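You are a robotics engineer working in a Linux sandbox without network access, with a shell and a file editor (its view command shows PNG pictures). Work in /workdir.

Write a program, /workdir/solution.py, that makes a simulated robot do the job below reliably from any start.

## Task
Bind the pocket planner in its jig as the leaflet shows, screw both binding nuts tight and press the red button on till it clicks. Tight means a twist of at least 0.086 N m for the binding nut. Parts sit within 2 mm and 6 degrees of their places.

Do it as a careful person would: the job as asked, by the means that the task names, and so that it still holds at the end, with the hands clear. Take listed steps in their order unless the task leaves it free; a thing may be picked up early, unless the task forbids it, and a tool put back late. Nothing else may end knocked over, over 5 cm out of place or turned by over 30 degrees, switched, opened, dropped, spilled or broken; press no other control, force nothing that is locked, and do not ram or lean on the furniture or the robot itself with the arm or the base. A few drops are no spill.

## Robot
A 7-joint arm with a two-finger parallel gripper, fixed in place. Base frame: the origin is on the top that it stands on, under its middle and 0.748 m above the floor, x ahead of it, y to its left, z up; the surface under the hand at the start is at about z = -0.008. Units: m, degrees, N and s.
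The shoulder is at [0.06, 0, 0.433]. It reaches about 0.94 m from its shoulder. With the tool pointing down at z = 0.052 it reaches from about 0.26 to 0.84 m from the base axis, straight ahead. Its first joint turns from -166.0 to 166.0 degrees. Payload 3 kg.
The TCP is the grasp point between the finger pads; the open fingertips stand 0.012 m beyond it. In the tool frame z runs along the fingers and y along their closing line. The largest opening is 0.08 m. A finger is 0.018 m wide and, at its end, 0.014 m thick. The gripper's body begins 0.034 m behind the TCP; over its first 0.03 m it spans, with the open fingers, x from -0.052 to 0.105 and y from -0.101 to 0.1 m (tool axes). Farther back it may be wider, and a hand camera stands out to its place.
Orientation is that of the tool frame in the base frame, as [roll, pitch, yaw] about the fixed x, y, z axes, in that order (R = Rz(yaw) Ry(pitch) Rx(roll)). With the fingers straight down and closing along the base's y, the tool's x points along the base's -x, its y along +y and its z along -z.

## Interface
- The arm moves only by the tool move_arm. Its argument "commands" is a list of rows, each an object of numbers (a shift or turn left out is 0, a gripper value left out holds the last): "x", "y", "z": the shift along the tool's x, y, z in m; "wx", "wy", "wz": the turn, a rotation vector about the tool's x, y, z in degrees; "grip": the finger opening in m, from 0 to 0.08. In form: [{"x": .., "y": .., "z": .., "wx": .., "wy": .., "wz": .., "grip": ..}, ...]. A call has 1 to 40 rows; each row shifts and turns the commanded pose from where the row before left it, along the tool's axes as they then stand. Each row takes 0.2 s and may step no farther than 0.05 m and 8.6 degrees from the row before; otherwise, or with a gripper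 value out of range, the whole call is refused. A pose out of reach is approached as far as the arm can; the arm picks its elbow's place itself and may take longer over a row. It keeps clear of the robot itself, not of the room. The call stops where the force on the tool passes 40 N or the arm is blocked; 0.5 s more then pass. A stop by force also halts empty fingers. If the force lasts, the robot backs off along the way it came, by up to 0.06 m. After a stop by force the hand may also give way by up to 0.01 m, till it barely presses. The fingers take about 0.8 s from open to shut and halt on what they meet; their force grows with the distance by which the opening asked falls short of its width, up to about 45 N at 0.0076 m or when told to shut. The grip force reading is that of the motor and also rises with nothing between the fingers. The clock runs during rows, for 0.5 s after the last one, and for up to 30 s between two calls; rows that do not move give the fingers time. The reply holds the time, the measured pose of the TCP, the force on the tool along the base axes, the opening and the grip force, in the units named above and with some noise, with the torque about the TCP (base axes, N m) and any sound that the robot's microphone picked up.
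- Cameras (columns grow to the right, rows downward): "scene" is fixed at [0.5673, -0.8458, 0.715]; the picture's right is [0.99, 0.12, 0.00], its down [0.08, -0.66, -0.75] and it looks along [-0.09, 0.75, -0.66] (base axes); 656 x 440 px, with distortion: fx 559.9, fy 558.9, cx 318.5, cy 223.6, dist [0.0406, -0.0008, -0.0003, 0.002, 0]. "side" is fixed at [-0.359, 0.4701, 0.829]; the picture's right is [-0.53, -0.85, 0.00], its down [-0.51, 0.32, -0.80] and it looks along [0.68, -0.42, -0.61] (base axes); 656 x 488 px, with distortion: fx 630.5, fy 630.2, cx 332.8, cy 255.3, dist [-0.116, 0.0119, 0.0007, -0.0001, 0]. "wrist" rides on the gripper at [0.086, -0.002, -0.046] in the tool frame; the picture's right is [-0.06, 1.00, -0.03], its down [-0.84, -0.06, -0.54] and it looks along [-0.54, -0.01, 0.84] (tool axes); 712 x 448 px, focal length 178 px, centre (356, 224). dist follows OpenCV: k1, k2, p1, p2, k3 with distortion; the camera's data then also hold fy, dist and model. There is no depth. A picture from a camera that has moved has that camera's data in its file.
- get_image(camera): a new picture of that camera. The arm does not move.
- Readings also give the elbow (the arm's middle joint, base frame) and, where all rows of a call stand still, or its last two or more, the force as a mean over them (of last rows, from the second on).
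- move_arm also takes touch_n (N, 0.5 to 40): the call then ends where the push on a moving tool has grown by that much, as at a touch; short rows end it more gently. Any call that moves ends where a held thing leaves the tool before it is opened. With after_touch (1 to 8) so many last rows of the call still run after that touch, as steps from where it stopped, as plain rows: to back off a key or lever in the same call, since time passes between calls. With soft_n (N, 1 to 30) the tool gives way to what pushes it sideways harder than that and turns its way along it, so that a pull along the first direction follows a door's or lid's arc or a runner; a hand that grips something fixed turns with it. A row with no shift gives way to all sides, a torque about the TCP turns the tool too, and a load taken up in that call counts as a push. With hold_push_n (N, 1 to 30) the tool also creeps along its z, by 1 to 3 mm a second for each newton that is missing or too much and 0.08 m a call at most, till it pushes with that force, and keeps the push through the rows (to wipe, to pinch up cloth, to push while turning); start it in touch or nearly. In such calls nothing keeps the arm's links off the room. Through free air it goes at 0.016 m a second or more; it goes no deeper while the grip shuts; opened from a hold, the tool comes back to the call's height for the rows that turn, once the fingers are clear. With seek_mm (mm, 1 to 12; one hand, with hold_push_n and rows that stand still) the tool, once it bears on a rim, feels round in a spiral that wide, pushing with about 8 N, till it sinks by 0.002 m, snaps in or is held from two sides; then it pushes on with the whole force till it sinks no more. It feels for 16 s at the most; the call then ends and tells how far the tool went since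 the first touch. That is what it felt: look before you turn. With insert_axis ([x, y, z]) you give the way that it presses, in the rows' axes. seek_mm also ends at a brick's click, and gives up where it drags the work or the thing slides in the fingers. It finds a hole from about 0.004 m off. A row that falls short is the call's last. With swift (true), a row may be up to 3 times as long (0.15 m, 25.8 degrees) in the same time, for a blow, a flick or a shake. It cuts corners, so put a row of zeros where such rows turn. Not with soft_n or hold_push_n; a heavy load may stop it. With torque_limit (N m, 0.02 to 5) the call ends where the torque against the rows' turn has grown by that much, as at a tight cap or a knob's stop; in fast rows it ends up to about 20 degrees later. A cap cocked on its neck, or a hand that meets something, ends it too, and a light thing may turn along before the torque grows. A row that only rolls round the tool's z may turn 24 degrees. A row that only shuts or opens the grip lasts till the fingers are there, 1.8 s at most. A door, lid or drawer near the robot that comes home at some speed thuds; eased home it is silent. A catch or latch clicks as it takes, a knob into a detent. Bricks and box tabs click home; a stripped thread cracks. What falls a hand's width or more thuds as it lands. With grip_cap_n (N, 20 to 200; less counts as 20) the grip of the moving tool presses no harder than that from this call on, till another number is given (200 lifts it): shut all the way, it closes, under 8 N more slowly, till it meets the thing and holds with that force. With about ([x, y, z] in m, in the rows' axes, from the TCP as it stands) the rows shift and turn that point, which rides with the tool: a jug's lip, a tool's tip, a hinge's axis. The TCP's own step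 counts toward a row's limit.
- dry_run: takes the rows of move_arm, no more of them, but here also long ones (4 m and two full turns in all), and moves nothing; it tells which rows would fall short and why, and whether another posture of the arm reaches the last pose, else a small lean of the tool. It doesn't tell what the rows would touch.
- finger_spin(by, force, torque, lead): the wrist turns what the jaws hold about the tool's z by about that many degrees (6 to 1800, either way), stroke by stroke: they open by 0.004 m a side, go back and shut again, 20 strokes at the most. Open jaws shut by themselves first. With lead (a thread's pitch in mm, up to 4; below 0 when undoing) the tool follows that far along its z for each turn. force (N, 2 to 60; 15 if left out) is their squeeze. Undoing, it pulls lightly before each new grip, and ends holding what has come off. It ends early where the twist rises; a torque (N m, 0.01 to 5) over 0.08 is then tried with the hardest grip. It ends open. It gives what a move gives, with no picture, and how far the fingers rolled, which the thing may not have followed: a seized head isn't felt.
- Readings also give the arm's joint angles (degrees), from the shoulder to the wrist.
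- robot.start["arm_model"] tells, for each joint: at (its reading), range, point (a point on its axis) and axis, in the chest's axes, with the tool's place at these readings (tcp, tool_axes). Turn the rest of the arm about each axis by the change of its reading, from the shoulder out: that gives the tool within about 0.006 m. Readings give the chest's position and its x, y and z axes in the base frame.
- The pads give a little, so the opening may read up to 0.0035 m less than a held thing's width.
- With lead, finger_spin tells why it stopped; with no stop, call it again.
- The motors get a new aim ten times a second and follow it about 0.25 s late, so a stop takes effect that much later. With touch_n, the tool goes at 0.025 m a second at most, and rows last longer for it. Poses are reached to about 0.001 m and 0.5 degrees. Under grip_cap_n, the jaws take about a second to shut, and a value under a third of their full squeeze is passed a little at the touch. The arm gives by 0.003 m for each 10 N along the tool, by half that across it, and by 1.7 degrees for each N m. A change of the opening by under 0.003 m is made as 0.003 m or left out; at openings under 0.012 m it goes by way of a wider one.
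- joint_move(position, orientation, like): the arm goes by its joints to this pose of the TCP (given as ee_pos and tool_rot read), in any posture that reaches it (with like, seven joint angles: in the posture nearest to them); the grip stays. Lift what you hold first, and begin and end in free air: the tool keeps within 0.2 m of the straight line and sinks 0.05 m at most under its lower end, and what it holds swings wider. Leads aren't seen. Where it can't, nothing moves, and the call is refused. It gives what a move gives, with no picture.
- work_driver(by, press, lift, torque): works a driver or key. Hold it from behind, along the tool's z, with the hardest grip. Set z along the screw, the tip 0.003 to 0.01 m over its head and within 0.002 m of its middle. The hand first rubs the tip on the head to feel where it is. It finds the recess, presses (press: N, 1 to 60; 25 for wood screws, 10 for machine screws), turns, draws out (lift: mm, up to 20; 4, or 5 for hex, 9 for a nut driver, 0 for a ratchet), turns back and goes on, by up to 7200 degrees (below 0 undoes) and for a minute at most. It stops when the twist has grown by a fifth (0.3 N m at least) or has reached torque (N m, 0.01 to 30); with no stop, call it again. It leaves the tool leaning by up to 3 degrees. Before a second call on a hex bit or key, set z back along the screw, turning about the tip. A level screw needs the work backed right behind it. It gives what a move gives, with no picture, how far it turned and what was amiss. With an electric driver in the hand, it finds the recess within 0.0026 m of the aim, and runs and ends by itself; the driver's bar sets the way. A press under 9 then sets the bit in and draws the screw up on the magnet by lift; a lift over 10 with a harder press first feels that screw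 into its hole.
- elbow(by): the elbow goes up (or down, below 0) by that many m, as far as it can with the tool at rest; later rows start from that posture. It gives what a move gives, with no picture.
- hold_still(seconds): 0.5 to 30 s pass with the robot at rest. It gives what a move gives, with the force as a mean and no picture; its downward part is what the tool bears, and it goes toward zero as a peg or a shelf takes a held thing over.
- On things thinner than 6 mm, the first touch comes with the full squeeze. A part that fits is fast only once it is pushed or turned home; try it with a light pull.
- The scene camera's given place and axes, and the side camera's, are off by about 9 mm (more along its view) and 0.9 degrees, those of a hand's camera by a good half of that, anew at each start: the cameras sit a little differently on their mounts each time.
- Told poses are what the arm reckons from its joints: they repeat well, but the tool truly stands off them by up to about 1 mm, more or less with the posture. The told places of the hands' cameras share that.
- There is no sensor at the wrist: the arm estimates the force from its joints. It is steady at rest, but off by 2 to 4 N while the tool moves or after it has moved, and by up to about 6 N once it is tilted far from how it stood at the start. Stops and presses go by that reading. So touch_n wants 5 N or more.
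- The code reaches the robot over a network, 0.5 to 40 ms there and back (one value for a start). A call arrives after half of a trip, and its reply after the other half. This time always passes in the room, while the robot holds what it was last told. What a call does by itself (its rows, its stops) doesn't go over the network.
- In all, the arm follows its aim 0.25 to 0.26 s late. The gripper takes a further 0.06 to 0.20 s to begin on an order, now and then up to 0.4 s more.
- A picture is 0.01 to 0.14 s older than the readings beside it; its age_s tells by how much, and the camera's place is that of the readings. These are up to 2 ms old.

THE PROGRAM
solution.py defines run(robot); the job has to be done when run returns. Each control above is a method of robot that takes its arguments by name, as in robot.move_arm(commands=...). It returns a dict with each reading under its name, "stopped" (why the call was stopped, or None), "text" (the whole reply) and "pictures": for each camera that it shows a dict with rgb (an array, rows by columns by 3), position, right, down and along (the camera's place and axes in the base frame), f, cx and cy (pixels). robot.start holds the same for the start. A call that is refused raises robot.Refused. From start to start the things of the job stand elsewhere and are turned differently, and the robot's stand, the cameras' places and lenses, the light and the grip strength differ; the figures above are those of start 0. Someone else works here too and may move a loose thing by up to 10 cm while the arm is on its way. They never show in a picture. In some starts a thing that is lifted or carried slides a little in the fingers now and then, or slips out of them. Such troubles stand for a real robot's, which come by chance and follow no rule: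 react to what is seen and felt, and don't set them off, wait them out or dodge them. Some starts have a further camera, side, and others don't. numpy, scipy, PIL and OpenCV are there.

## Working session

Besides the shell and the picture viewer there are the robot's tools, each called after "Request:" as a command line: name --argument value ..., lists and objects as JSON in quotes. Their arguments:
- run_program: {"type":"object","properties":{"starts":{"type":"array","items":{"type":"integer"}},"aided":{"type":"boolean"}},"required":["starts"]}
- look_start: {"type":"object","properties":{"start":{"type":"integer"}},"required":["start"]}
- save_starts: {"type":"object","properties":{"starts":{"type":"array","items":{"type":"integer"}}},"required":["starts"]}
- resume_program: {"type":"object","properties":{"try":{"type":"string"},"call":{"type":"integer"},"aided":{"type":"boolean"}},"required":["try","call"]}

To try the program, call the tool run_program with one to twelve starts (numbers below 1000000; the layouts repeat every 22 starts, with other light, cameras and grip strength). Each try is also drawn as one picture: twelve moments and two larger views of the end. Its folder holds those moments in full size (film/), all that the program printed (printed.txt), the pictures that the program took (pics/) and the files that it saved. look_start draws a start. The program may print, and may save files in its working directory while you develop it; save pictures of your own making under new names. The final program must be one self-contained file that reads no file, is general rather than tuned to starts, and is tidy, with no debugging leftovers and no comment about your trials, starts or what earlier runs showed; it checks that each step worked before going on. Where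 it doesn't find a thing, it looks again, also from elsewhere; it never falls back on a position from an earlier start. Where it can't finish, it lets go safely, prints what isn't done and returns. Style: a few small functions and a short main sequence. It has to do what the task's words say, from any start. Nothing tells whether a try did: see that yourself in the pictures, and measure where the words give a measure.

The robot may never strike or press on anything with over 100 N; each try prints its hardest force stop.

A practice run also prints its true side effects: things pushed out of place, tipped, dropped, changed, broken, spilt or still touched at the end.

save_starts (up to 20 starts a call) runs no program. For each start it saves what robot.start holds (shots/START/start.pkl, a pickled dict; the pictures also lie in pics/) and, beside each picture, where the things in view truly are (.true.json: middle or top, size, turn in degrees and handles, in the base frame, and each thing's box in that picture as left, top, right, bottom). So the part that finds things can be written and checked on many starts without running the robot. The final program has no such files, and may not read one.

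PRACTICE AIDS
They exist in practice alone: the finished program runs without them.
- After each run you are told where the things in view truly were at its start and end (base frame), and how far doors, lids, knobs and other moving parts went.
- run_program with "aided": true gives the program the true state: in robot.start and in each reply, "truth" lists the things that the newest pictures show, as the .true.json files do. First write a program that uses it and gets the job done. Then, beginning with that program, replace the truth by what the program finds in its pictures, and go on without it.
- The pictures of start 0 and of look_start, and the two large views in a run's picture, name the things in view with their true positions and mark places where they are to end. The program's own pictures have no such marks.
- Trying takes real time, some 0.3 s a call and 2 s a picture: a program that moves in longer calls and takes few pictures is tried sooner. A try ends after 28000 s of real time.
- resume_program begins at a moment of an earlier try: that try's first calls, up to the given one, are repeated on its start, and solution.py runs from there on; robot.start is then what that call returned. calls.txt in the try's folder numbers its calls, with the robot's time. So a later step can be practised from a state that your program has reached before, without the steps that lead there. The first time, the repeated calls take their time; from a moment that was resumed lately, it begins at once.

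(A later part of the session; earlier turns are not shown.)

View /workdir/runs/058_start244/film.png

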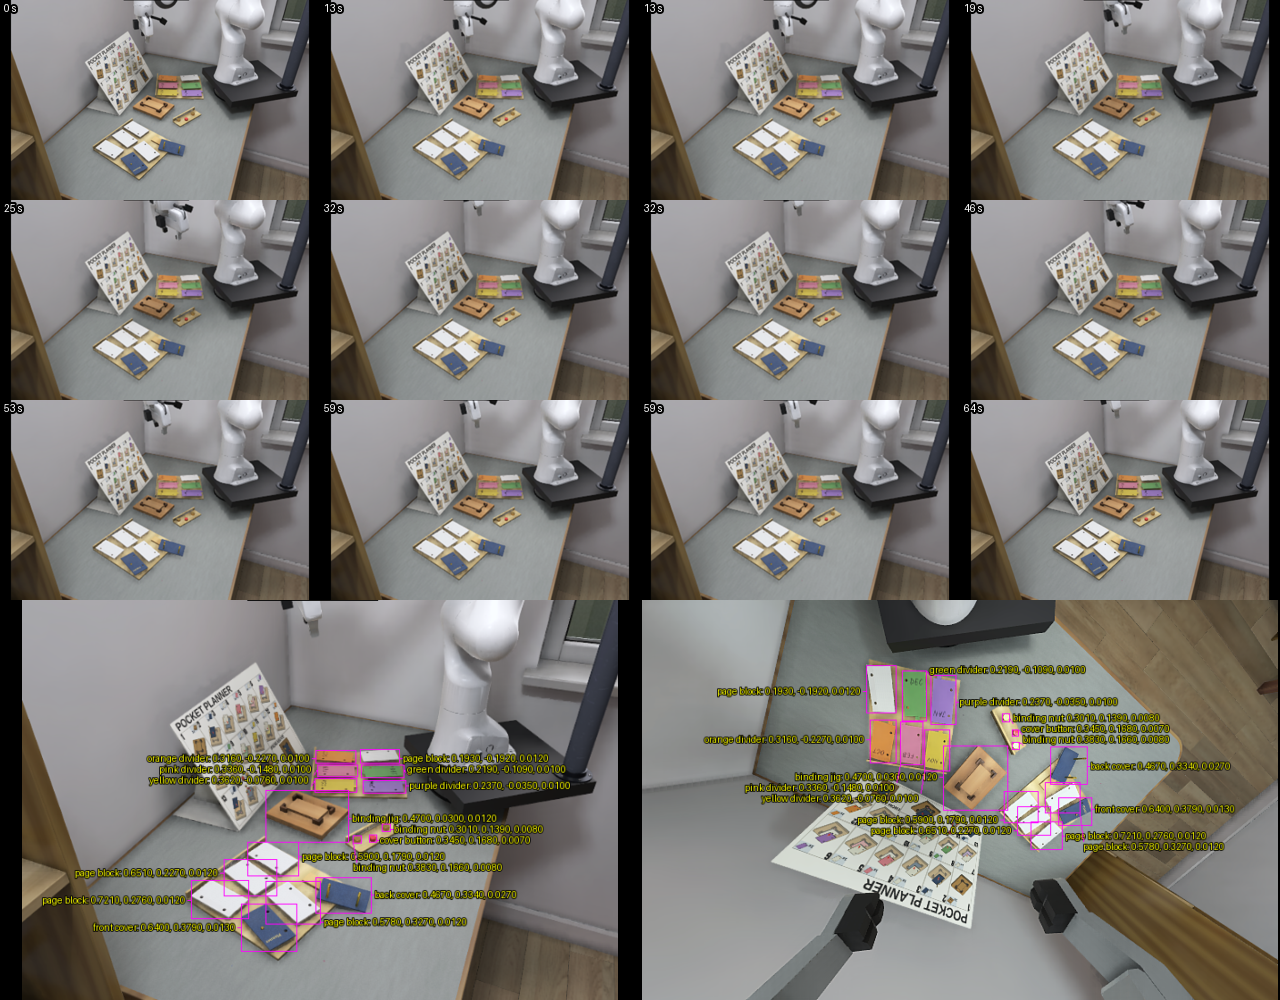

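View /workdir/runs/058_start246/film.png

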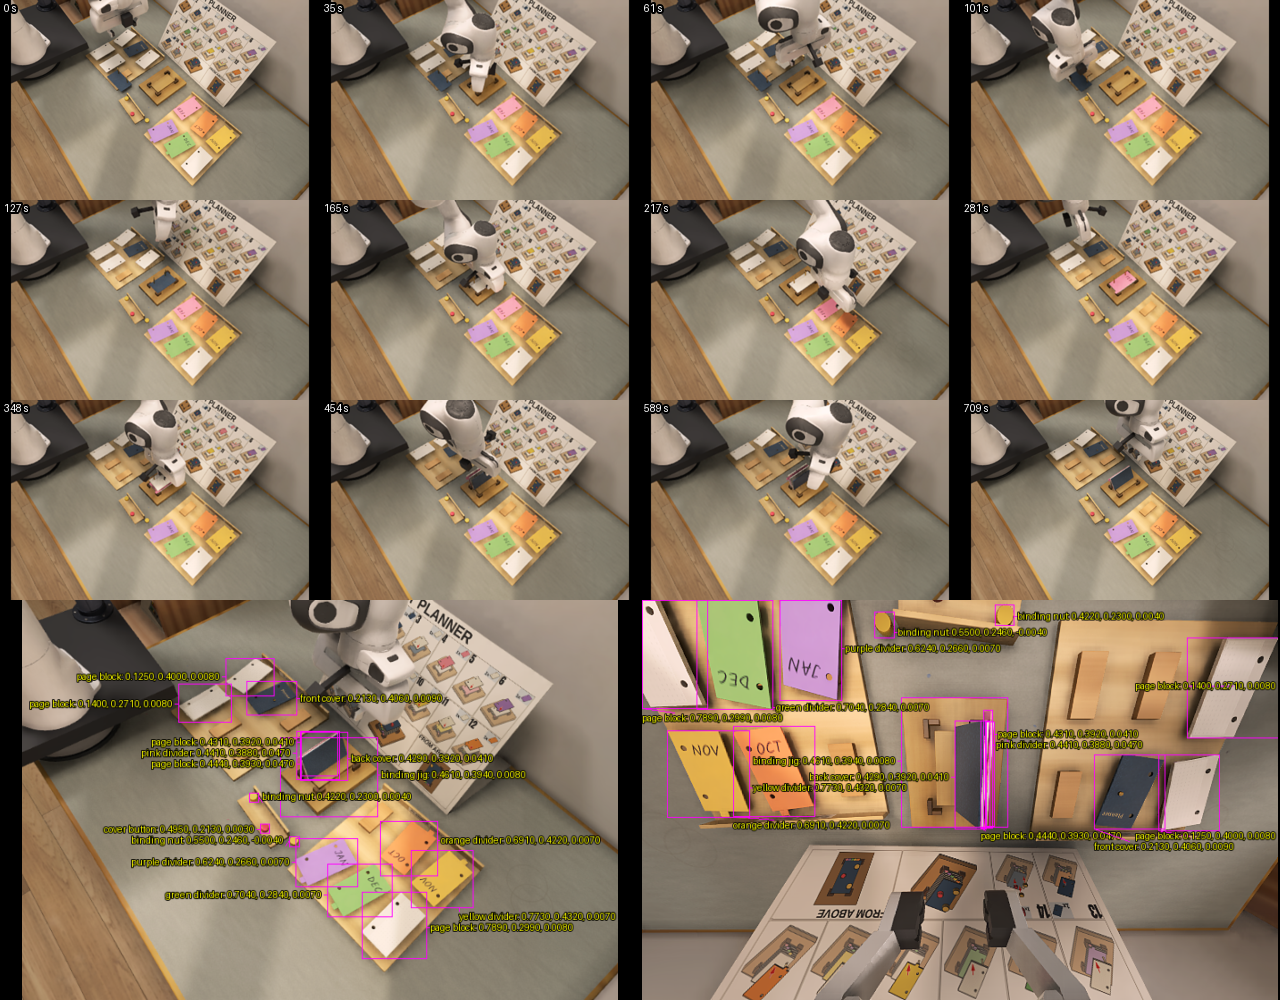

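Request:
save_starts --starts '[244,246]'

```text
shots/244: start.pkl, pics/000_scene.true.json, pics/000_wrist.true.json, pics/000_side.true.json
shots/246: start.pkl, pics/000_scene.true.json, pics/000_wrist.true.json, pics/000_side.true.json
```

```bash
cd /workdir && cat src/60_sheets*; cat tmp/rp.py
```

```text
# ---------------------------------------------------------------- stacking the sheets

# A grasp pinches a width at a spot (in the sheet's millimetres, z from its face), with the hand at three angles.
Grasp = namedtuple("Grasp", "spot width side lean roll")
MARGIN, BITE, AISLE = 0.008, 0.0035, 300


def grasps(stances, rolls):
    """Ways to pinch a sheet across its width, the plainest first. A stance is an offset and a lean toward one end."""
    ways = {(side, end * offset, -end * lean * side // 90, sign * roll)
            for side, (offset, lean), roll, end, sign in product((-90, 90), stances, rolls, (1, -1), (1, -1))}
    ways = sorted(ways, key=lambda way: (way[0] / 180 + abs(np.array(way[1:])) @ [0.09, 0.14, 0.5], way))
    return [Grasp((0, offset, 0), 56, side, lean, roll) for side, offset, lean, roll in ways]


def handles(view, sheet, pose):
    """Ways to pinch a sheet by a post, by its stud or by its tab."""
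    if sheet.model is BACK:
        ways = product((0, 20, -20, 40, -40, 55), range(-180, 180, 45), POSTS)
        return [Grasp((*post, 18), 5, side, lean, 0) for lean, side, post in ways]
    if sheet.model is FRONT:
        return [Grasp((*STUD, 2.5), 6, side, 0, 0) for side in range(-90, 270, 30)]
    ways = product((0, 10, 20), (0, 4, -4), (-90, 90)) if sheet.model is DIVIDER else ()
    return [Grasp((see_tab(view, pose), -60.5, 0), 11, side, -lean * side // 90, roll) for lean, roll, side in ways]


NEAT_STANCES = [(0, 0), (12, 0), (23, 0), (23, 10), (23, 20)]
NEAT_GRASPS = grasps(NEAT_STANCES, (0, 4, 8))
ROUGH_GRASPS = grasps(NEAT_STANCES + [(42, 0), (42, 10), (42, 20), (42, 35)], (0, 4, 8, 13))
DITHER = np.array([(0, 0), (0, 0), (1, 0), (-0.5, 0.9), (-0.5, -0.9), (0, 0), (-1, 0), (0.5, 0.9), (0.5, -0.9),
                   (1.5, 0.9), (-1.5, 0.9), (0, -1.7), (0, 1.7), (1.5, -0.9), (-1.5, -0.9)]) * 0.0007


class Handler:
    """What the handling of all parts has in common."""

    def __init__(self, work):
        self.work, self.arm, self.origin, self.smooth, self.blocked = work, work.arm, None, True, []

    def span(self, width):
        """The opening with which the fingers go round something of this width."""
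        return width * self.work.mm + MARGIN

    def pinch(self, part, hand, narrowest, widest):
        """Go down to the pose by feel and shut the fingers on a part; false if they are blocked."""
        if self.arm.try_move(hand @ shift(z=-0.012), step=0.005, rest=2, touch_n=9):
            self.arm.feel(hand)
        if self.arm.pose[2, 3] - hand[2, 3] > 0.0028:
            say('    blocked', (self.arm.pose[2, 3] - hand[2, 3]) * 1e3)
            self.blocked.append(hand)
            self.arm.try_move(hand @ shift(z=-0.03))
            return False
        self.origin = self.arm.aim
        if not narrowest < self.arm.grip(0) / self.work.mm < widest:
            self.blocked.append(hand)
            self.arm.grip(widest * self.work.mm)
            raise Trouble(f"the fingers missed the {part.name}")
        self.blocked.clear()
        return True

    def look_down(self, part, held):
        """Measure the held part and the jig, going higher if the jig isn't where it was."""
        for rise in 0.05, 0.12, None:
            view = self.arm.look()
            held = self.see_held(view, part, held)
            if self.work.see_jig(view):
                return held
            if rise:
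                self.work.carry(hand_at(place(self.arm.aim) + [0, 0, rise], heading(self.arm.aim), 150 * rise))
        raise Trouble("the jig is not to be seen")

    def put_down(self, hand):
        if apart(self.arm.aim, hand) > 0.003:
            self.work.carry(raised(hand, 0.012))
        self.arm.feel(hand)
        self.release()

    def release(self):
        self.arm.grip(self.arm.reply["opening"] + MARGIN)
        self.arm.try_move(raised(self.arm.aim, 0.045), step=0.02)

    def let_go(self):
        """Lay what is still held back where it came from, or else on what is below it."""
        for back in True, False:
            with suppress(Trouble):
                if self.arm.holds():
                    self.put_down(self.origin if back and self.origin is not None else raised(self.arm.aim, -0.2))
        self.arm.grip(max(self.arm.reply["opening"], 0.025))

    def persist(self, part, attempt, done):
        """Repeat an attempt until it is found done; a lost part is sought first where the hand last had it."""
        for _ in range(6):
            try:
                say('==', part.name)
                self.origin, self.smooth = None, False
                attempt()
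                self.smooth = True
            except (Trouble, self.arm.robot.Refused) as trouble:
                say('TROUBLE', trouble)
                print(f"{part.name}: {trouble}")
                self.let_go()
            last = level_at(self.arm.pose, self.work.desk + 0.03)
            if done():
                return
            if self.origin is not None:
                self.work.loose.insert(0, (part.colour, last))
        raise Trouble(f"the {part.name} is not in its place")


class Stacker(Handler):
    """Fetches the sheets and lays them in the jig."""

    def __init__(self, work):
        super().__init__(work)
        self.handles, self.dragged, self.slides = [], [], iter(())

    def may_be(self, view, sheet, expected, pose):
        """Whether the view has the sheet's colour at a pose, and no other sheet is known to lie there."""
        work, (tint, patchy) = self.work, sheet_tint(view, pose)
        others = [other for colour, other in work.loose
                  if other is not expected and colour != "cover" and work.on_riser(other)]
        known = any(apart(pose, other) < 0.01 for other in others) or work.in_stack(pose)
        return patchy < 0.3 and sheet.colour in work.colours_of(tint) and not known and pose[2, 3] > work.desk - 0.02

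    def see_standing(self, view, sheet, expected):
        """The pose of a sheet that stands on a long edge near where it is expected, clear of the leaflet, or None."""
        alike, fits = partial(self.may_be, view, sheet, expected), []
        for height in 55, 63, 71:
            plane = level_at(expected, self.work.desk + height * self.work.mm)
            edges = search(view, [slab(1.5, 49.7, 0, 0)], plane, 0.14, 30)
            guesses = [edge @ turn(y=-tilt) @ shift(-0.028) for edge in both_ways(edges) for tilt in (70, 100)]
            fits += [fit([view], sheet.model[:1], guess, tilt=10, reach=8) for guess in filter(alike, guesses)]
        fits = [found for found in fits if (inv(self.work.leaflet) @ found.pose)[2, 3] > 0.03]
        found = max((found for found in fits if found.body > 0.8 and alike(found.pose)), key=quality, default=None)
        say('    standing', len(fits), found and (found.body, slant(found.pose)))
        return found and found.pose

    def see_lying(self, view, sheet, expected):
        """The pose of a sheet near where it is expected, be it level or leaning on something, or None."""
        work, alike, fits = self.work, partial(self.may_be, view, sheet, expected), []
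        planes = [levelled(expected)] + [level_at(expected, work.desk + z) for z in np.arange(6) * 0.014]
        planes += [level_at(expected, work.desk + 0.02) @ turn(z=heading(work.jig) + yaw) @ turn(y=tilt) @ shift(z=z)
                   for z, tilt, yaw in product((0, 0.02, -0.02, 0.04, -0.04), (22, 45), range(0, 360, 45))]
        for number, plane in enumerate(planes):
            guesses = [expected] * (number == 0) + search(view, PAGE, plane, 0.12, 8)
            for guess in islice(filter(alike, guesses), 3):
                rough = max((fit([view], sheet.model[:1], guess @ turn(*tilt), tilt=15, reach=8)
                             for tilt in ((0, 0), (14, 0), (-14, 0), (0, 14), (0, -14))), key=quality)
                found = max((fit([view], sheet.model, pose, tilt=10) for pose in both_ways([rough.pose])), key=quality)
                if found.body > 0.55 and found.detail > 0.45 and quality(found) > 1.2 and alike(found.pose):
                    fits.append((quality(found) - 4 * apart(found.pose, expected), found.pose))
            if any(score > 1.55 - 0.012 * number for score, _ in fits):
                break
        say('    recognise', number, sorted({(int(s * 20) * 5, int(apart(p, expected) * 200) * 5, int(slant(p) / 5) * 5) for s, p in fits})[::-1][:3])
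        return max(fits, key=lambda entry: entry[0])[1] if fits else None

    def measure(self, view, sheet, expected):
        """The sheet's pose, or None; one that has moved is confirmed in two more views. Maps the ground round it."""
        work, views = self.work, [view]
        pose = self.see_lying(view, sheet, expected)
        if pose is None and (pose := self.see_standing(view, sheet, expected)) is None:
            return None
        if not work.on_riser(pose) or apart(pose, expected) > 0.015:
            views = work.two_views(pose) + views
            level = [raised(levelled(pose), z) for z in (0, -0.006, 0.006)]
            guesses = both_ways([pose, pose @ turn(y=180)] if slant(pose) > 72 else [pose, *level])
            found = max((fit(views, sheet.model, guess, tilt=15, reach=8) for guess in guesses), key=quality)
            say('    measure', err(found.pose, pose), found.body, found.detail)
            if quality(found) < 1.15:
                return None
            pose = found.pose
        taken = min(work.loose, key=lambda entry: (entry[0] != sheet.colour, apart(entry[1], pose)))
        work.loose = [entry for entry in work.loose if entry is not taken]
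        work.see_ground([view.without([(sheet.model, pose)]) for view in views])
        self.handles = handles(views[0], sheet, pose)
        return pose

    def find(self, sheet):
        """Look for a sheet where its kind was last seen, and over the whole desk if it isn't there."""
        work = self.work
        self.arm.grip(0.08)
        last = [entry for entry in work.loose if entry[0] == sheet.colour][:1]
        for swing, side in (0, 60), (10, -60), (None, 120):
            for expected in [pose for colour, pose in work.loose if colour == sheet.colour]:
                for yaw in None, azimuth(expected) + side:
                    if (pose := self.measure(work.view_of(expected, yaw), sheet, expected)) is not None:
                        return pose
            if swing is not None:
                seen = work.sheets_in(work.overview(swing))
                work.loose = [(colour, found.pose) for found, tint in seen for colour in work.colours_of(tint)] + last
        raise Trouble(f"the {sheet.name} is not to be seen")

    def hand_for(self, sheet, pose, grasp):
        """The tool's pose for a grasp, with the shallower finger reaching BITE below its spot."""
        mm = self.work.mm
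        hand = (pose @ shift(*np.add(grasp.spot, (0, 0, sheet.model[0].top)) * mm) @ turn(z=grasp.side) @ DOWN
                @ turn(y=grasp.lean) @ turn(x=grasp.roll) @ shift(z=-FINGERTIP))
        return raised(hand, abs(pose[:3, 2] @ hand[:3, :2]) @ [0.006, -grasp.width * mm / 2] - BITE)

    def bites(self, sheet, pose, grasp, hand):
        """Whether what the sheet lies on lets the fingers down far enough."""
        corners = np.vstack([prism_corners(prism) for prism in sheet.model]) * self.work.mm
        lifted = self.work.ground.gaps(pose, corners[:4]).min() > 0.004
        floor = apply(pose, corners)[:, 2].min() - 0.007 * lifted
        bite = BITE + apply(hand, fingers(self.span(grasp.width)))[..., 2].min() - floor
        return bite > (0.0022 if grasp.roll else 0.0012) and apply(inv(hand) @ pose, corners)[:, 2].min() > -0.036

    def plan(self, sheet, pose, rims=(0.002, -0.001)):
        """A grasp, roomy if possible, that takes the sheet to the jig or else to a free riser; gives the riser too."""
        work, free = self.work, both_ways(self.work.free_risers())
        neat = [grasp for grasp in NEAT_GRASPS if abs(grasp.roll) < 5 or work.stack < 10]
        for (choices, risers), rim in product(((neat, [None]), (ROUGH_GRASPS + self.handles, free)), rims):
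            for grasp in choices:
                hand, opening = self.hand_for(sheet, pose, grasp), self.span(grasp.width)
                if (all(apart(hand, other) > 0.03 for other in self.blocked) and work.has_room(hand, opening, rim)
                        and self.bites(sheet, pose, grasp, hand) and work.can_reach(hand)):
                    for riser in risers:
                        goal = (work.stack_pose(work.stack) if riser is None else riser) @ inv(pose) @ hand
                        at_ease = riser is not None or handy(goal @ turn(0.6 * grasp.roll, 0.6 * grasp.lean))
                        if at_ease and work.has_room(goal, opening) and work.can_carry(hand, goal):
                            say('  plan', grasp, rim * 1e3, 'r', distance(pose), 'tilt', np.degrees(pose[2, :2]), 'z', (pose[2, 3] - self.work.desk) / self.work.mm, '' if riser is None else 'ROUGH')
                            return grasp, riser
        return None

    def pick(self, sheet, pose, grasp):
        """Pinch the sheet after a last look at it; gives its pose in the tool's frame, or None if blocked."""
        hand = self.hand_for(sheet, pose, grasp)
        self.work.visit(hand @ shift(*place(inv(hand) @ backed(hand, 0.045)) * [1, 0, 1]))
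        self.arm.grip(self.span(grasp.width))
        found = fit([self.arm.look()], sheet.model, pose, rise=0.002, tilt=2)
        say('    hover', err(found.pose, pose), found.body, found.detail)
        if found.body < 0.6:
            self.blocked.append(hand)
        elif self.pinch(sheet, self.hand_for(sheet, found.pose, grasp), 0.88 * grasp.width - 3.4, grasp.width + 6):
            return inv(self.arm.pose) @ found.pose
        return None

    def make_room(self, pose, way):
        """Slide a tray some way off the jig if the sheet lies between them; false if that is of no use."""
        work = self.work
        index = min((0, 1), key=lambda index: apart(work.trays[index][1], pose))
        on_tray, on_jig = ((inv(levelled(thing)) @ pose)[0, 3] / work.mm for thing in (work.trays[index][1], work.jig))
        between = abs(on_tray) > 105 and 55 < abs(on_jig) < AISLE - abs(on_tray)
        return between and work.slide_tray(index, (-np.sign(on_tray) * way, 0))

    def way_out(self, sheet, pose):
        """The first drag toward a place where the sheet can be pinched; not one that has been to no avail."""
        work = self.work
        vain = [drag for drag, start in self.dragged if in_vain(drag, start, pose)]

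        def possible(drag):
            way = unit(np.r_[drag.pull, drag.spin])
            return (all(norm(way - unit(np.r_[other.pull, other.spin])) > 0.1 for other in vain)
                    and (sheet.model is not BACK or drag.press[0] > 0 or not drag.press[1])
                    and any(work.strokes(raised(pose, sheet.model[0].top * work.mm), drag)))

        for rim in 0.004, 0.001:
            ways = chain(work.ground.swivels(pose, possible), islice(work.ground.drags(pose, possible), 400))
            for goal, drag in ways:
                if (drag.spin or apart(goal, pose) > 0.009 * max(len(vain), 1)) and self.plan(sheet, goal, [rim]):
                    say('  drag', tuple(drag), 'to', err(goal, levelled(pose)), 'tilt', np.degrees(pose[2, :2]), 'z', (pose[2, 3] - self.work.desk) / self.work.mm)
                    self.dragged.append((drag, pose))
                    return drag
        self.blocked.clear()
        self.dragged.clear()
        raise Trouble(f"the {sheet.name} is hemmed in")

    def free(self, sheet, pose):
        """Lay flat a sheet that can't be pinched, or make room round it, or drag it to where there is some."""
        self.work.note_homes()
        if slant(pose) > 72:
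            self.work.topple(pose)
        elif (way := next(self.slides, 0)) and self.make_room(pose, way):
            self.dragged.clear()
        else:
            self.work.drag(raised(pose, sheet.model[0].top * self.work.mm), self.way_out(sheet, pose))

    def see_held(self, view, sheet, held):
        """Measure anew how the sheet sits in the fingers, and blot it out of the view."""
        hand = self.arm.pose
        found = fit([view], sheet.model, hand @ held, tilt=5)
        for slide, dip in product((0, 0.008, -0.008), (0, 12, -12, 24, -24)) if found.body < 0.8 else ():
            other = fit([view], sheet.model, hand @ shift(slide) @ turn(y=dip) @ held, tilt=15, reach=12)
            edge_on = (inv(other.pose) @ view.pose)[2, 3] < 0.016
            if other.body > max(found.body + 0.1, 0.75) and abs(other.pose[:3, 0] @ hand[:3, 1]) > 0.96 and not edge_on:
                found = other
        say('    held', err(inv(hand) @ found.pose, held), found.body, found.detail)
        if found.body < 0.4:
            raise Trouble(f"the {sheet.name} is not seen in the fingers")
        for prism in slab(28, 59, 0, sheet.model[0].top), *sheet.model:
            view.paint(view.hidden, apply(found.pose, prism_corners(prism) * self.work.mm), 5)
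        return inv(hand) @ found.pose

    def fetch(self, sheet):
        """Get the sheet into a neat grasp; if it lies awkwardly, by way of a free riser or after dragging it."""
        work = self.work
        for _ in range(8):
            pose = self.find(sheet)
            work.loose.insert(0, (sheet.colour, pose))
            grasp, riser = self.plan(sheet, pose) or (None, None)
            if grasp is None:
                self.free(sheet, pose)
            elif (held := self.pick(sheet, pose, grasp)) is not None:
                work.loose.pop(0)
                if riser is None:
                    return held
                self.arm.move(raised(self.arm.aim, 0.012), backed(self.arm.aim, 0.035))
                self.put_down(riser @ inv(self.see_held(self.arm.look(), sheet, held)))
                work.loose.insert(0, (sheet.colour, riser))
        raise Trouble(f"the {sheet.name} can't be taken")

    def line_up(self, sheet, held, height, dither):
        """Hold the sheet level and exactly over its place; gives how it sits in the fingers."""
        for _ in range(4):
            self.arm.settle(shift(*dither) @ self.work.stack_pose(height) @ inv(held))
            held = self.look_down(sheet, held)
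            miss = inv(shift(*dither) @ self.work.stack_pose(height)) @ self.arm.pose @ held
            say('    lined', err(miss, np.eye(4)))
            if norm(place(miss)[:2]) < 0.0005 and norm(rotvec(miss)) < 1:
                break
        return held

    def lower(self, held):
        """Lower the sheet to the stack, easing it past the guides and the posts' shoulders; false if it is blocked."""
        work, arm = self.work, self.arm
        tips = apply(arm.pose, fingers(arm.reply["opening"])[:, ::4].reshape(-1, 3))[:, 2].min()
        bottom = min((arm.pose @ held)[2, 3], tips if work.stack else tips + 0.007)
        goal = raised(arm.aim, work.stack_pose(work.stack + 0.3)[2, 3] - bottom)
        for _ in range(5):
            arm.feel(goal)
            left, height = arm.pose[2, 3] - goal[2, 3], work.height_of(arm.pose @ held)
            say('    lower left', left * 1e3, 'height', height)
            if left < (0.0023 if work.stack else 0.0008) and height < POST_SHOULDER - 1.1:
                return True
            if height > POST_TOP - 4:
                return False
            arm.stir(raised(goal, max(left - 0.001, 0)))
        return left < 0.0023

    def lay(self, sheet, held):
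        """Carry the sheet to the jig and lower it between the guides or onto the posts."""
        entry = POST_TOP if self.work.stack else GUIDE_TOP
        self.work.carry(self.work.stack_pose(60) @ inv(held))
        held = self.look_down(sheet, held)
        self.work.carry(self.work.stack_pose(60) @ inv(held))
        for dither in DITHER:
            held = self.line_up(sheet, held, entry + 4, dither)
            above = self.arm.aim
            if self.lower(held):
                held = self.see_held(self.arm.look(), sheet, held)
                miss = inv(self.work.stack_pose(self.work.stack)) @ self.arm.pose @ held
                say('    down', err(miss, np.eye(4)))
                if slant(miss) < (3 if self.work.stack else 1.7):
                    return self.release()
            self.arm.move(raised(self.arm.aim, above[2, 3] - self.arm.aim[2, 3]), step=0.005)
        raise Trouble(f"the {sheet.name} does not go into its place")

    @patient
    def check(self, sheet):
        """Whether the sheet lies flat in its place; notes where the posts stand in the jig."""
        work, top = self.work, self.work.stack + sheet.model[0].top
        view = work.view_of(work.jig, heading(work.jig) - 90)
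        work.see_jig(view)
        found = fit([view], sheet.model, work.stack_pose(work.stack), tilt=5, reach=4)
        miss = inv(work.stack_pose(work.stack)) @ found.pose
        standing = fit([view], posts(top), work.stack_pose(0), rise=0, reach=2)
        say('    check', err(miss, np.eye(4)), found.body, found.detail, np.sort([norm(t - sheet_tint(view, found.pose)[0]) for t in work.tints.values()])[:2], 'posts', err(standing.pose, work.jig)[[0, 1, 5]], standing.body, standing.detail)
        colours = work.colours_of(sheet_tint(view, found.pose)[0])
        say('    colours', colours)
        if found.body < 0.78 or norm(place(miss)[:2]) > 0.004 or abs(heading(miss)) > 3:
            return False
        if sheet.colour not in colours and not self.smooth:
            return False
        if top < 24 and standing.detail > 0.45 and apart(standing.pose, work.jig) < 0.0013:
            change, trust = inv(work.stack_pose(0)) @ standing.pose, 0.4 if work.stack else 1
            work.seat = work.seat @ shift(*trust * place(change)) @ turn(z=trust * heading(change))
        if self.smooth and sheet.colour in colours and miss[2, 3] < 0.002 and slant(miss) < 2:
            return True
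        spot = work.stack_pose(top) @ shift(-0.012)
        felt = (work.touch(place(spot), heading(self.arm.aim), rub=True) - spot[2, 3]) / work.mm
        say('    tamp', felt)
        return -0.8 - 0.3 * sheet.model[0].top < felt < 1.5

    def add(self, sheet):
        self.slides = iter((40, 40, 40, 70, 70, 70))
        self.persist(sheet, lambda: self.lay(sheet, self.fetch(sheet)), lambda: self.check(sheet))
        self.work.stack += sheet.model[0].top
        self.work.tidy()


"""replay the survey of a tidy run from its pictures"""
from dv import *
import dv
class A:
    def __init__(s): s.calibration=Calibration()
def pics(run):
    return sorted(int(os.path.basename(f).split('_')[0]) for f in glob.glob(f'runs/{run}/pics/*_wrist.png'))
def pic(run,n):
    p=json.load(open(f'runs/{run}/pics/{n:03d}_wrist.json'));p['rgb']=cv2.imread(f'runs/{run}/pics/{n:03d}_wrist.png')[...,::-1].copy();return p
@cache
def mount(run):
    st=pickle.load(open(f"shots/{run.split('start')[1]}/start.pkl",'rb'))
    return inv(toolT(st))@View(st['pictures']['wrist'],Calibration()).told
def pview(run,n,cal,opening=.08):
    p=pic(run,n);T=View(p,cal).told@inv(mount(run))
    v=View(p,cal,[apply(T,b) for b in (*fingers(opening),PALM[::2])]);v.tool=T;return v
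def truth(run):
    T={}
    for f in glob.glob(f"shots/{run.split('start')[1]}/pics/*.true.json"):
        d=json.load(open(f))
        for t in (d if isinstance(d,list) else d.get('things') or next(v for v in d.values() if isinstance(v,list))):
            c=t.get('centre') or t.get('middle');T[(t['name'],tuple(c))]=t
    return [(k[0],np.array(k[1])) for k in T]
def replay(run):
    f=f'tmp/R_{run}.pkl';w=Workplace(A());c=w.arm.calibration
    if os.path.exists(f):
        w.jig,w.leaflet,w.loose,w.tints,c.mm,c.mount,N=pickle.load(open(f,'rb'));return w,[pview(run,n,c) for n in N],N
    N=pics(run)[1:26];V=[pview(run,n,c) for n in N]
    k=next(i for i in range(6,len(V)) if all(v.tool[2,3]>.4 for v in V[i:i+3]) and V[i-1].tool[2,3]<.3)
    e=next(i for i in range(k,len(V)) if V[i].tool[2,3]<.4)
    J=[p for n,p in truth(run) if n=='binding jig'][0]+[0,0,.0122]
    if run=='056_start234': J=np.array([.435,.009,.0215])
    v=V[k-6];w.jig=max((fit([v],JIG,g,rise=0,grow=.02,reach=3) for s in np.arange(.86,1.22,.03) for g in search(v,JIG,shift(*J)@scaled(s),.03,2)),key=quality).pose
    c.mm*=w.jig[2,2];w.jig=levelled(w.jig)
    for m in range(2,7):
        for reach in 16,5: w.jig=levelled(fit(V[k-6:k-6+m],JIG,w.jig,rise=0,tilt=.1,grow=.05,reach=reach,calibrate=True).pose)
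    leaf(w,V[e-3:e]);w.take_stock(V[k:e]);w.jig=facing(w.jig,w.leaflet)
    pickle.dump((w.jig,w.leaflet,w.loose,w.tints,c.mm,c.mount,N[k-6:e]),open(f,'wb'));return w,V[k-6:e],N[k-6:e]
RUNS=[os.path.basename(r) for r in sorted(glob.glob('runs/05[0-3]_*'))]
if __name__=='__main__':
    quiet()
    for run in RUNS[int(sys.argv[1])::2]:
        try: w,V,N=replay(run)
        except Exception as x: print(run,'ERR',repr(x));continue
        w.find_trays(V);p=w.trays[2][1];P=levelled(w.leaflet);P[:3,3]=place(w.jig)
        F=np.array([q for n,q in truth(run) if 'nut' in n or 'button' in n])
        print(int(run.split('start')[1])%22,run,'mm %.2f'%(w.mm*1e3),'size %.2f'%p[2,2],'rel',err(levelled(p),P)[[0,1,5]].round(),'fit',(apply(inv(levelled(p)),F)[:,:2]*1e3).round().ravel(),flush=True)
```

```bash
cd /workdir && cat src/20_models*; sed -n 1,260p src/30_vision*
```

```text
# ---------------------------------------------------------------- models

Prism = namedtuple("Prism", "outline bottom top solid", defaults=[True])
Part = namedtuple("Part", "name colour model")


def slab(half_x, half_y, bottom, top, centre=(0, 0)):
    return Prism(centre + np.array([(-1, -1), (1, -1), (1, 1), (-1, 1)]) * [half_x, half_y], bottom, top)


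def rod(centre, radius, bottom, top):
    angles = np.radians(np.arange(0, 360, 15))
    return Prism(centre + radius * np.c_[np.cos(angles), np.sin(angles)], bottom, top)


def hole(centre, radius, top):
    return Prism(rod(centre, radius, 0, 0).outline[::-1], 0, top, False)


def punched(thickness):
    return [slab(27.75, 49.7, 0, thickness)] + [hole(post, 3.35, thickness) for post in POSTS]


def posts(bottom):
    return [prism for post in POSTS for prism in (rod(post, 2.48, bottom, 40.9), rod(post, 1.46, POST_TOP, POST_TOP))]


def guide(side_x, side_y):
    corner = [(28.9, 37), (34.4, 37), (34.4, 56.4), (17, 56.4), (17, 50.9), (28.9, 50.9)]
    return Prism((np.array(corner) * [side_x, side_y])[::side_x * side_y], -8, 5)


def middle(fitting):
    """The middle of a nut or button at this pose."""
    return apply(fitting, (0, 0, 0.006))


def tray(half_x, half_y, wall):
    return [slab(half_x, half_y, 0, 8), slab(half_x, 2.5, 8, wall, (0, half_y - 2.5))]


RISERS = list(product((-90, 0, 90), (-72, 72)))
TRAY, SMALL_TRAY = tray(132.5, 142.5, 33) + [slab(16, 36, 8, 16, riser) for riser in RISERS], tray(70, 24.5, 26)
POSTS, STUD = [(-19, 30), (-19, -30)], (12, 0)
GUIDE_TOP, POST_SHOULDER, POST_TOP, STUD_TOP = 5, 33.4, 42.2, 37
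JIG = [slab(59.55, 79.6, -25.3, -8.15), slab(22.7, 44.7, -8, 0)] + [guide(*s) for s in product((1, -1), (1, -1))]
BACK = [slab(27.75, 49.7, 0, 3)] + posts(3)
FRONT = punched(3) + [rod(STUD, 3, 3, 6.5)]
PAGE, DIVIDER = punched(4), punched(1.5)
NUT = Part("binding nut", "brass", [hole((0, 0), 2.3, 0), rod((0, 0), 4.8, 0, 2.5), rod((0, 0), 8.15, 2.5, 11.3)])
BUTTON = Part("button", "red", [hole((0, 0), 3.2, 0), rod((0, 0), 7.9, 0, 7), rod((0, 0), 6.5, 9, 9)])

# Rough tints: log of red / green, log of blue / green, a quarter of the log of brightness.
TINTS = {"cover": (-0.3, 0.3, -0.55), "page": (0.1, -0.1, -0.05), "pink": (1.05, 0.2, -0.1),
         "purple": (0.65, 0.8, -0.2), "green": (-0.6, -1.1, -0.2), "yellow": (0.3, -1.8, -0.1),
         "orange": (1.0, -1.45, -0.1)}
DIVIDERS = list(TINTS)[2:]
# The directions of those tints, in degrees, as the leaflet prints them.
INKS = {"pink": 16, "purple": 59, "green": -124, "yellow": -77, "orange": -40, "cover": 110}


# ---------------------------------------------------------------- seeing

class Calibration:
    """How the hand camera truly sits, and how many metres a model's millimetre is."""

    def __init__(self):
        self.mount, self.mm = np.eye(4), 0.001


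class View:
    """A picture and its camera; `blocks` are corner sets of what hides the scene in it."""

    def __init__(self, picture, calibration, blocks=()):
        self.rgb, self.focal, self.calibration = picture["rgb"], picture["f"], calibration
        self.centre = np.array([picture["cx"], picture["cy"]]) - 0.5
        self.told = shift(*picture["position"])
        axes = np.c_[picture["right"], picture["down"], picture["along"]]
        self.told[:3, :3] = Rotation.from_matrix(axes).as_matrix()
        self.light = cv2.GaussianBlur((self.rgb.astype(np.float32) / 255) ** 2.2, (0, 0), 0.6)
        self.hidden = np.pad(np.zeros_like(self.rgb[3:-3, 3:-3, 0]), 3, constant_values=1)
        for corners in blocks:
            self.paint(self.hidden, corners, 5)

    @property
    def pose(self):
        return self.told @ self.calibration.mount

    def pixels(self, points):
        local = apply(inv(self.pose), points)
        return local[..., :2] / np.maximum(local[..., 2:], 0.005) * self.focal + self.centre

    def rays(self, pixels):
        return unit(at_height((pixels - self.centre) / self.focal, 1)) @ self.pose[:3, :3].T

    def paint(self, mask, points, rim):
        hull = cv2.convexHull(np.round(self.pixels(points)).astype(np.int32))
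        cv2.fillConvexPoly(mask, hull, 1)
        cv2.polylines(mask, [hull], True, 1, rim)

    def silhouette(self, things, rim):
        """A mask of some things, each a model and its pose."""
        mask = np.zeros_like(self.hidden)
        for model, pose in things:
            for prism in model:
                self.paint(mask, apply(pose, prism_corners(prism) * self.calibration.mm), rim)
        return mask

    def without(self, things, rim=3):
        view = copy(self)
        view.hidden = self.hidden | self.silhouette(things, rim)
        return view


def sample(image, pixels, how=cv2.INTER_CUBIC):
    grid = pixels.astype(np.float32).reshape(len(pixels), -1, 2)
    values = cv2.remap(image, grid, None, how, borderMode=cv2.BORDER_REPLICATE)
    return values.reshape(pixels.shape[:-1] + image.shape[2:])


def prism_edges(view, prism, frame):
    """Rows of point, direction and doubt (pixels) along the edges that face the camera."""
    eye = apply(inv(frame), place(view.pose))
    corners, height = prism.outline, prism.top - prism.bottom
    sides = np.roll(corners, -1, 0) - corners
    faces = ((eye[:2] - corners) * sides[:, ::-1]) @ [1, -1] > 0
    counts = np.maximum(norm(sides, axis=1) // 2.5, 1).astype(int)
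    side = np.repeat(np.arange(len(sides)), counts)
    spots = corners[side] + sides[side] * np.concatenate([(np.arange(n) + 0.5) / n for n in counts])[:, None]
    top, bottom = at_height(spots, prism.top), at_height(spots, prism.bottom)
    along = at_height(unit(sides[side]), 0)
    wall = abs(unit(np.cross(top - eye, along))[:, 2]) * height * view.focal / norm(top - eye, axis=1)
    wall *= faces[side]
    if not prism.solid:
        exits = spots + (eye[:2] - spots) * height / eye[2] - corners.mean(0)
        wall *= norm(exits, axis=1) < norm(spots - corners.mean(0), axis=1)
    wide, sharp = wall > 3, np.zeros(len(wall))
    rows = [np.c_[top, along, sharp][wide | (wall == 0) & (faces[side] | (eye[2] > prism.top))],
            np.c_[bottom, along, sharp][wide],
            np.c_[(top + bottom) / 2, along, wall / 2][~wide & (wall > 0)]]
    for i in np.nonzero(faces != np.roll(faces, 1))[0] if wall.max() > 6 and prism.solid else ():
        rows += [[[*corners[i], z, 0, 0, 1, 0]] for z in np.arange(prism.bottom + 2, prism.top - 1, 2)]
    return np.vstack(rows)


def model_edges(view, model, pose):
    """The unhidden edge points of a model: places, directions, doubts and prism numbers."""
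    prisms = list(enumerate(model))[::-1]
    if (inv(pose) @ view.pose)[2, 3] < 0:
        pose = pose @ turn(x=180)
        prisms = [(number, prism._replace(bottom=-prism.top, top=-prism.bottom)) for number, prism in prisms[::-1]]
    frame = pose @ scaled(view.calibration.mm)
    hidden, rows = view.hidden.copy(), []
    for number, prism in prisms:
        edges = prism_edges(view, prism, frame)
        if len(edges):
            edges = edges[sample(hidden, view.pixels(apply(frame, edges[:, :3])), cv2.INTER_NEAREST) == 0]
        rows.append(at_height(edges, number))
        if prism.solid:
            view.paint(hidden, apply(frame, prism_corners(prism)), 3)
    rows = np.vstack(rows)
    return apply(frame, rows[:, :3]), rows[:, 3:6] @ pose[:3, :3].T, rows[:, 6], rows[:, 7]


def prism_corners(prism):
    return np.vstack([at_height(prism.outline, z) for z in (prism.bottom, prism.top)])


def find_edges(view, points, directions, reach):
    """Seek each edge across its direction: unit normals, offsets (NaN for none) and contrasts."""
    pixels = view.pixels(points)
    along = unit(view.pixels(points + 1e-4 * directions) - pixels)
    across, steps = along[:, ::-1] * [-1, 1], np.arange(-reach - 1, reach + 1.1, 0.5)
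    line = pixels[:, None] + across[:, None] * steps[:, None]
    before, middle, after = (sample(view.light, line + k * along[:, None]) for k in (-1, 0, 1))
    profile = np.maximum(before + middle + after, 0) / 3
    slope = profile[:, 2:] - profile[:, :-2]
    rise, level = norm(slope, axis=2), profile[:, 2:-2].mean(2) + 0.004
    left, peak, right = rise[:, :-2], rise[:, 1:-1], rise[:, 2:]
    strength = peak / level ** 0.55
    good = (peak >= left) & (peak > right) & (strength > 0.03) & (peak > norm(after - before, axis=2)[:, 2:-2])
    merit = good * np.sqrt(strength) * np.exp(-0.5 * (steps[2:-2] / reach) ** 2)
    best = np.arange(len(points)), merit.argmax(1)
    offsets = steps[2:-2] + 0.25 * (left - right) / np.minimum(left - 2 * peak + right, -1e-9)
    contrast = np.tanh(2 * slope[:, 1:-1].mean(2) / level)
    return across, np.where(good[best], offsets[best], np.nan), contrast[best]


def edge_equations(view, model, pose, reach):
    """Rows of: slopes by pose (6), camera mount (6), scale and glare; offset, doubt, prism."""
    points, directions, doubts, numbers = model_edges(view, model, pose)
    if not len(points):
        return np.zeros((0, 17))
    across, offsets, contrast = find_edges(view, points, directions, reach)
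    local, arms = apply(inv(view.pose), points), points - place(pose)
    pull = np.c_[across, -(across * local[:, :2]).sum(1) / local[:, 2]] * view.focal / local[:, 2:]
    world = pull @ view.pose[:3, :3].T
    return np.c_[world, np.radians(np.cross(arms, world)), -pull, np.radians(np.cross(pull, local)),
                 (arms * world).sum(1), -contrast, offsets + 0.1 * contrast, doubts, numbers]


Fit = namedtuple("Fit", "pose body detail whole support")


def fit(views, model, pose, rise=0.01, tilt=0.0, grow=0.0, reach=6, calibrate=False):
    """Fit a model to the views. `rise`, `tilt` and `grow` say how unsure its height, level and size are.

    The result tells which share of the edges was found: of its body, of its details and of the whole.
    Its support is the number of edge points that were found, less the number of those that were missed.
    """
    calibration = views[0].calibration
    freedom = np.r_[0.02, 0.02, rise, tilt, tilt, 20, np.repeat([0.005, 1], 3) * calibrate, grow, 0.1]
    total = np.zeros(14)
    for span in np.round(2 * np.geomspace(reach, 1.5, 6)) / 2:
        rows = np.vstack([edge_equations(view, model, pose, span) for view in views])
        found = rows[np.isfinite(rows[:, 14])]
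        slopes, offsets, step = found[:, :14] * freedom, found[:, 14], np.zeros(14)
        for spread in np.geomspace(span, span / 5, 5):
            weighted = slopes.T / (spread ** 2 + found[:, 15] ** 2 + (offsets - slopes @ step) ** 2) / 4
            step = np.linalg.solve(weighted @ slopes + np.eye(14), weighted @ offsets - total)
        total[:13] += step[:13]
        step = step * freedom
        pose = shift(*place(pose) + step[:3]) @ turn(*step[3:6]) @ shift(*-place(pose)) @ pose
        if calibrate:
            calibration.mount = calibration.mount @ shift(*step[6:9]) @ turn(*step[9:12])
            calibration.mm *= 1 + step[12]
        else:
            pose = pose @ scaled(1 + step[12])
    hits = abs(rows[:, 14] - rows[:, 13] * step[13]) < 0.65 + rows[:, 15] + 0.0002 * norm(rows[:, :3], axis=1)
    body = rows[:, 16] == 0
    shares = [hits[some].sum() / max(some.sum(), 20) for some in (body, ~body, body | ~body)]
    return Fit(pose, *shares, hits.sum() - (~hits).sum())


def edge_field(view, plane, steps):
    """The edges on a grid in a plane, as complex numbers with doubled angles."""
    points = apply(plane, np.stack([*np.meshgrid(steps, steps), np.zeros((len(steps),) * 2)], -1))
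    pixels = view.pixels(points)
    shade = cv2.GaussianBlur(np.log(sample(view.light, pixels, cv2.INTER_LINEAR) + 0.01), (0, 0), 1)
    slope = cv2.Sobel(shade, -1, 1, 0) + 1j * cv2.Sobel(shade, -1, 0, 1)
    slope = (slope - 0.6 * slope.mean(2, keepdims=True)) ** 2
    return slope.sum(2) / (abs(slope).sum(2) + 0.05) * (sample(view.hidden, pixels, cv2.INTER_NEAREST) == 0)


def search(view, model, plane, radius, count):
    """The poses on a plane, within `radius` of its origin, at which the model's outline matches best."""
    mm, body = view.calibration.mm, model[0]
    size = norm(body.outline, axis=1).max()
    half = int(np.clip(size / 1.6, 10, 50))
    pitch = size * mm / half
    steps = np.arange(-radius - size * mm, radius + size * mm, pitch)
    field = edge_field(view, plane @ shift(z=body.top * mm), steps)
    field = np.dstack([field.real, field.imag]).astype(np.float32)
    outline = body.outline @ [1, 1j] * mm / pitch
    sides = np.roll(outline, -1) - outline
    spots = outline + sides * np.linspace(0.05, 0.95, 24)[:, None]
    yaws, scores = np.arange(0, 180 if len(outline) == 4 else 1, 3), []
    for spin in np.exp(1j * np.radians(yaws)):
        kernel, cells = np.zeros((2 * half + 1,) * 2, complex), np.round(spots * spin) + half * (1 + 1j)
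        np.add.at(kernel, (cells.imag.astype(int), cells.real.astype(int)), -(sides * spin / abs(sides)) ** 2)
        kernel = np.dstack([kernel.real, kernel.imag]).astype(np.float32) / spots.size
        scores.append(cv2.matchTemplate(field, kernel, cv2.TM_CCORR))
    best, which = np.max(scores, 0), np.argmax(scores, 0)
    peaks = np.argwhere((best == cv2.dilate(best, np.ones((7, 7)))) & (best > 0.25))
    peaks = sorted(map(tuple, peaks), key=lambda peak: -best[peak])[:count]
    return [plane @ shift(steps[j + half], steps[i + half]) @ turn(z=yaws[which[i, j]]) for i, j in peaks]


def quality(found):
    return found.body + found.detail


def support(found):
    return found.support


def tints_at(view, points):
    """The tint at each point, NaN where it is hidden."""
    pixels = view.pixels(points)
    shade = np.log(sample(view.light, pixels, cv2.INTER_LINEAR) + 0.01)
    tints = np.stack([shade[..., 0] - shade[..., 1], shade[..., 2] - shade[..., 1], shade.max(-1) / 4], -1)
    return np.where(sample(view.hidden, pixels, cv2.INTER_NEAREST)[..., None], np.nan, tints)


def sheet_tint(view, pose):
    """The tint of a sheet's face, and how patchy the face is."""
    face = at_height(list(product(range(-12, 21, 4), range(-42, 43, 6))), 2) * view.calibration.mm
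    tints = tints_at(view, apply(pose, face))
    tints = tints[np.isfinite(tints[:, 0])]
    if len(tints) < len(face) / 2:
        return np.zeros(3), np.inf
    tint = np.median(tints, 0)
    return tint, np.percentile(norm((tints - tint)[:, :2], axis=1), 70) / (1 + norm(tint[:2]))


def see_tab(view, pose):
    """Where along its end a divider has its tab."""
    across = np.arange(-28, 29)
    tints = tints_at(view, apply(pose, np.c_[across, 0 * across - 54, 0 * across] * view.calibration.mm))
    unlike = np.nan_to_num(norm(tints - sheet_tint(view, pose)[0], axis=1), nan=1)
    return int(across[5 + np.convolve(unlike, np.ones(11), "valid").argmin()])


def see_sheets(views, plane, radius):
    """Fits and tints of the sheets in some distant views, each sheet once."""
    seen, kept = [], []
    for view in views:
        for guess in search(view, PAGE, plane, radius, 24):
            found = max((fit([view], DIVIDER, pose, tilt=4, reach=3) for pose in both_ways([guess])), key=quality)
            seen.append((found, *sheet_tint(view, found.pose)))
    for found, tint, patchy in sorted(seen, key=lambda entry: -quality(entry[0]) - entry[0].body):
        if found.body > 0.7 and patchy < 0.2 and all(apart(found.pose, f.pose) > 0.03 for f, _ in kept):
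            kept.append((found, tint))
    return kept


def distinctness(views, model, pose):
    """How well colour alone tells the model's silhouette from what is round it, from 0 to 1."""
    scores = []
    for view in views:
        mask = view.silhouette([(model, pose)], 1)
```

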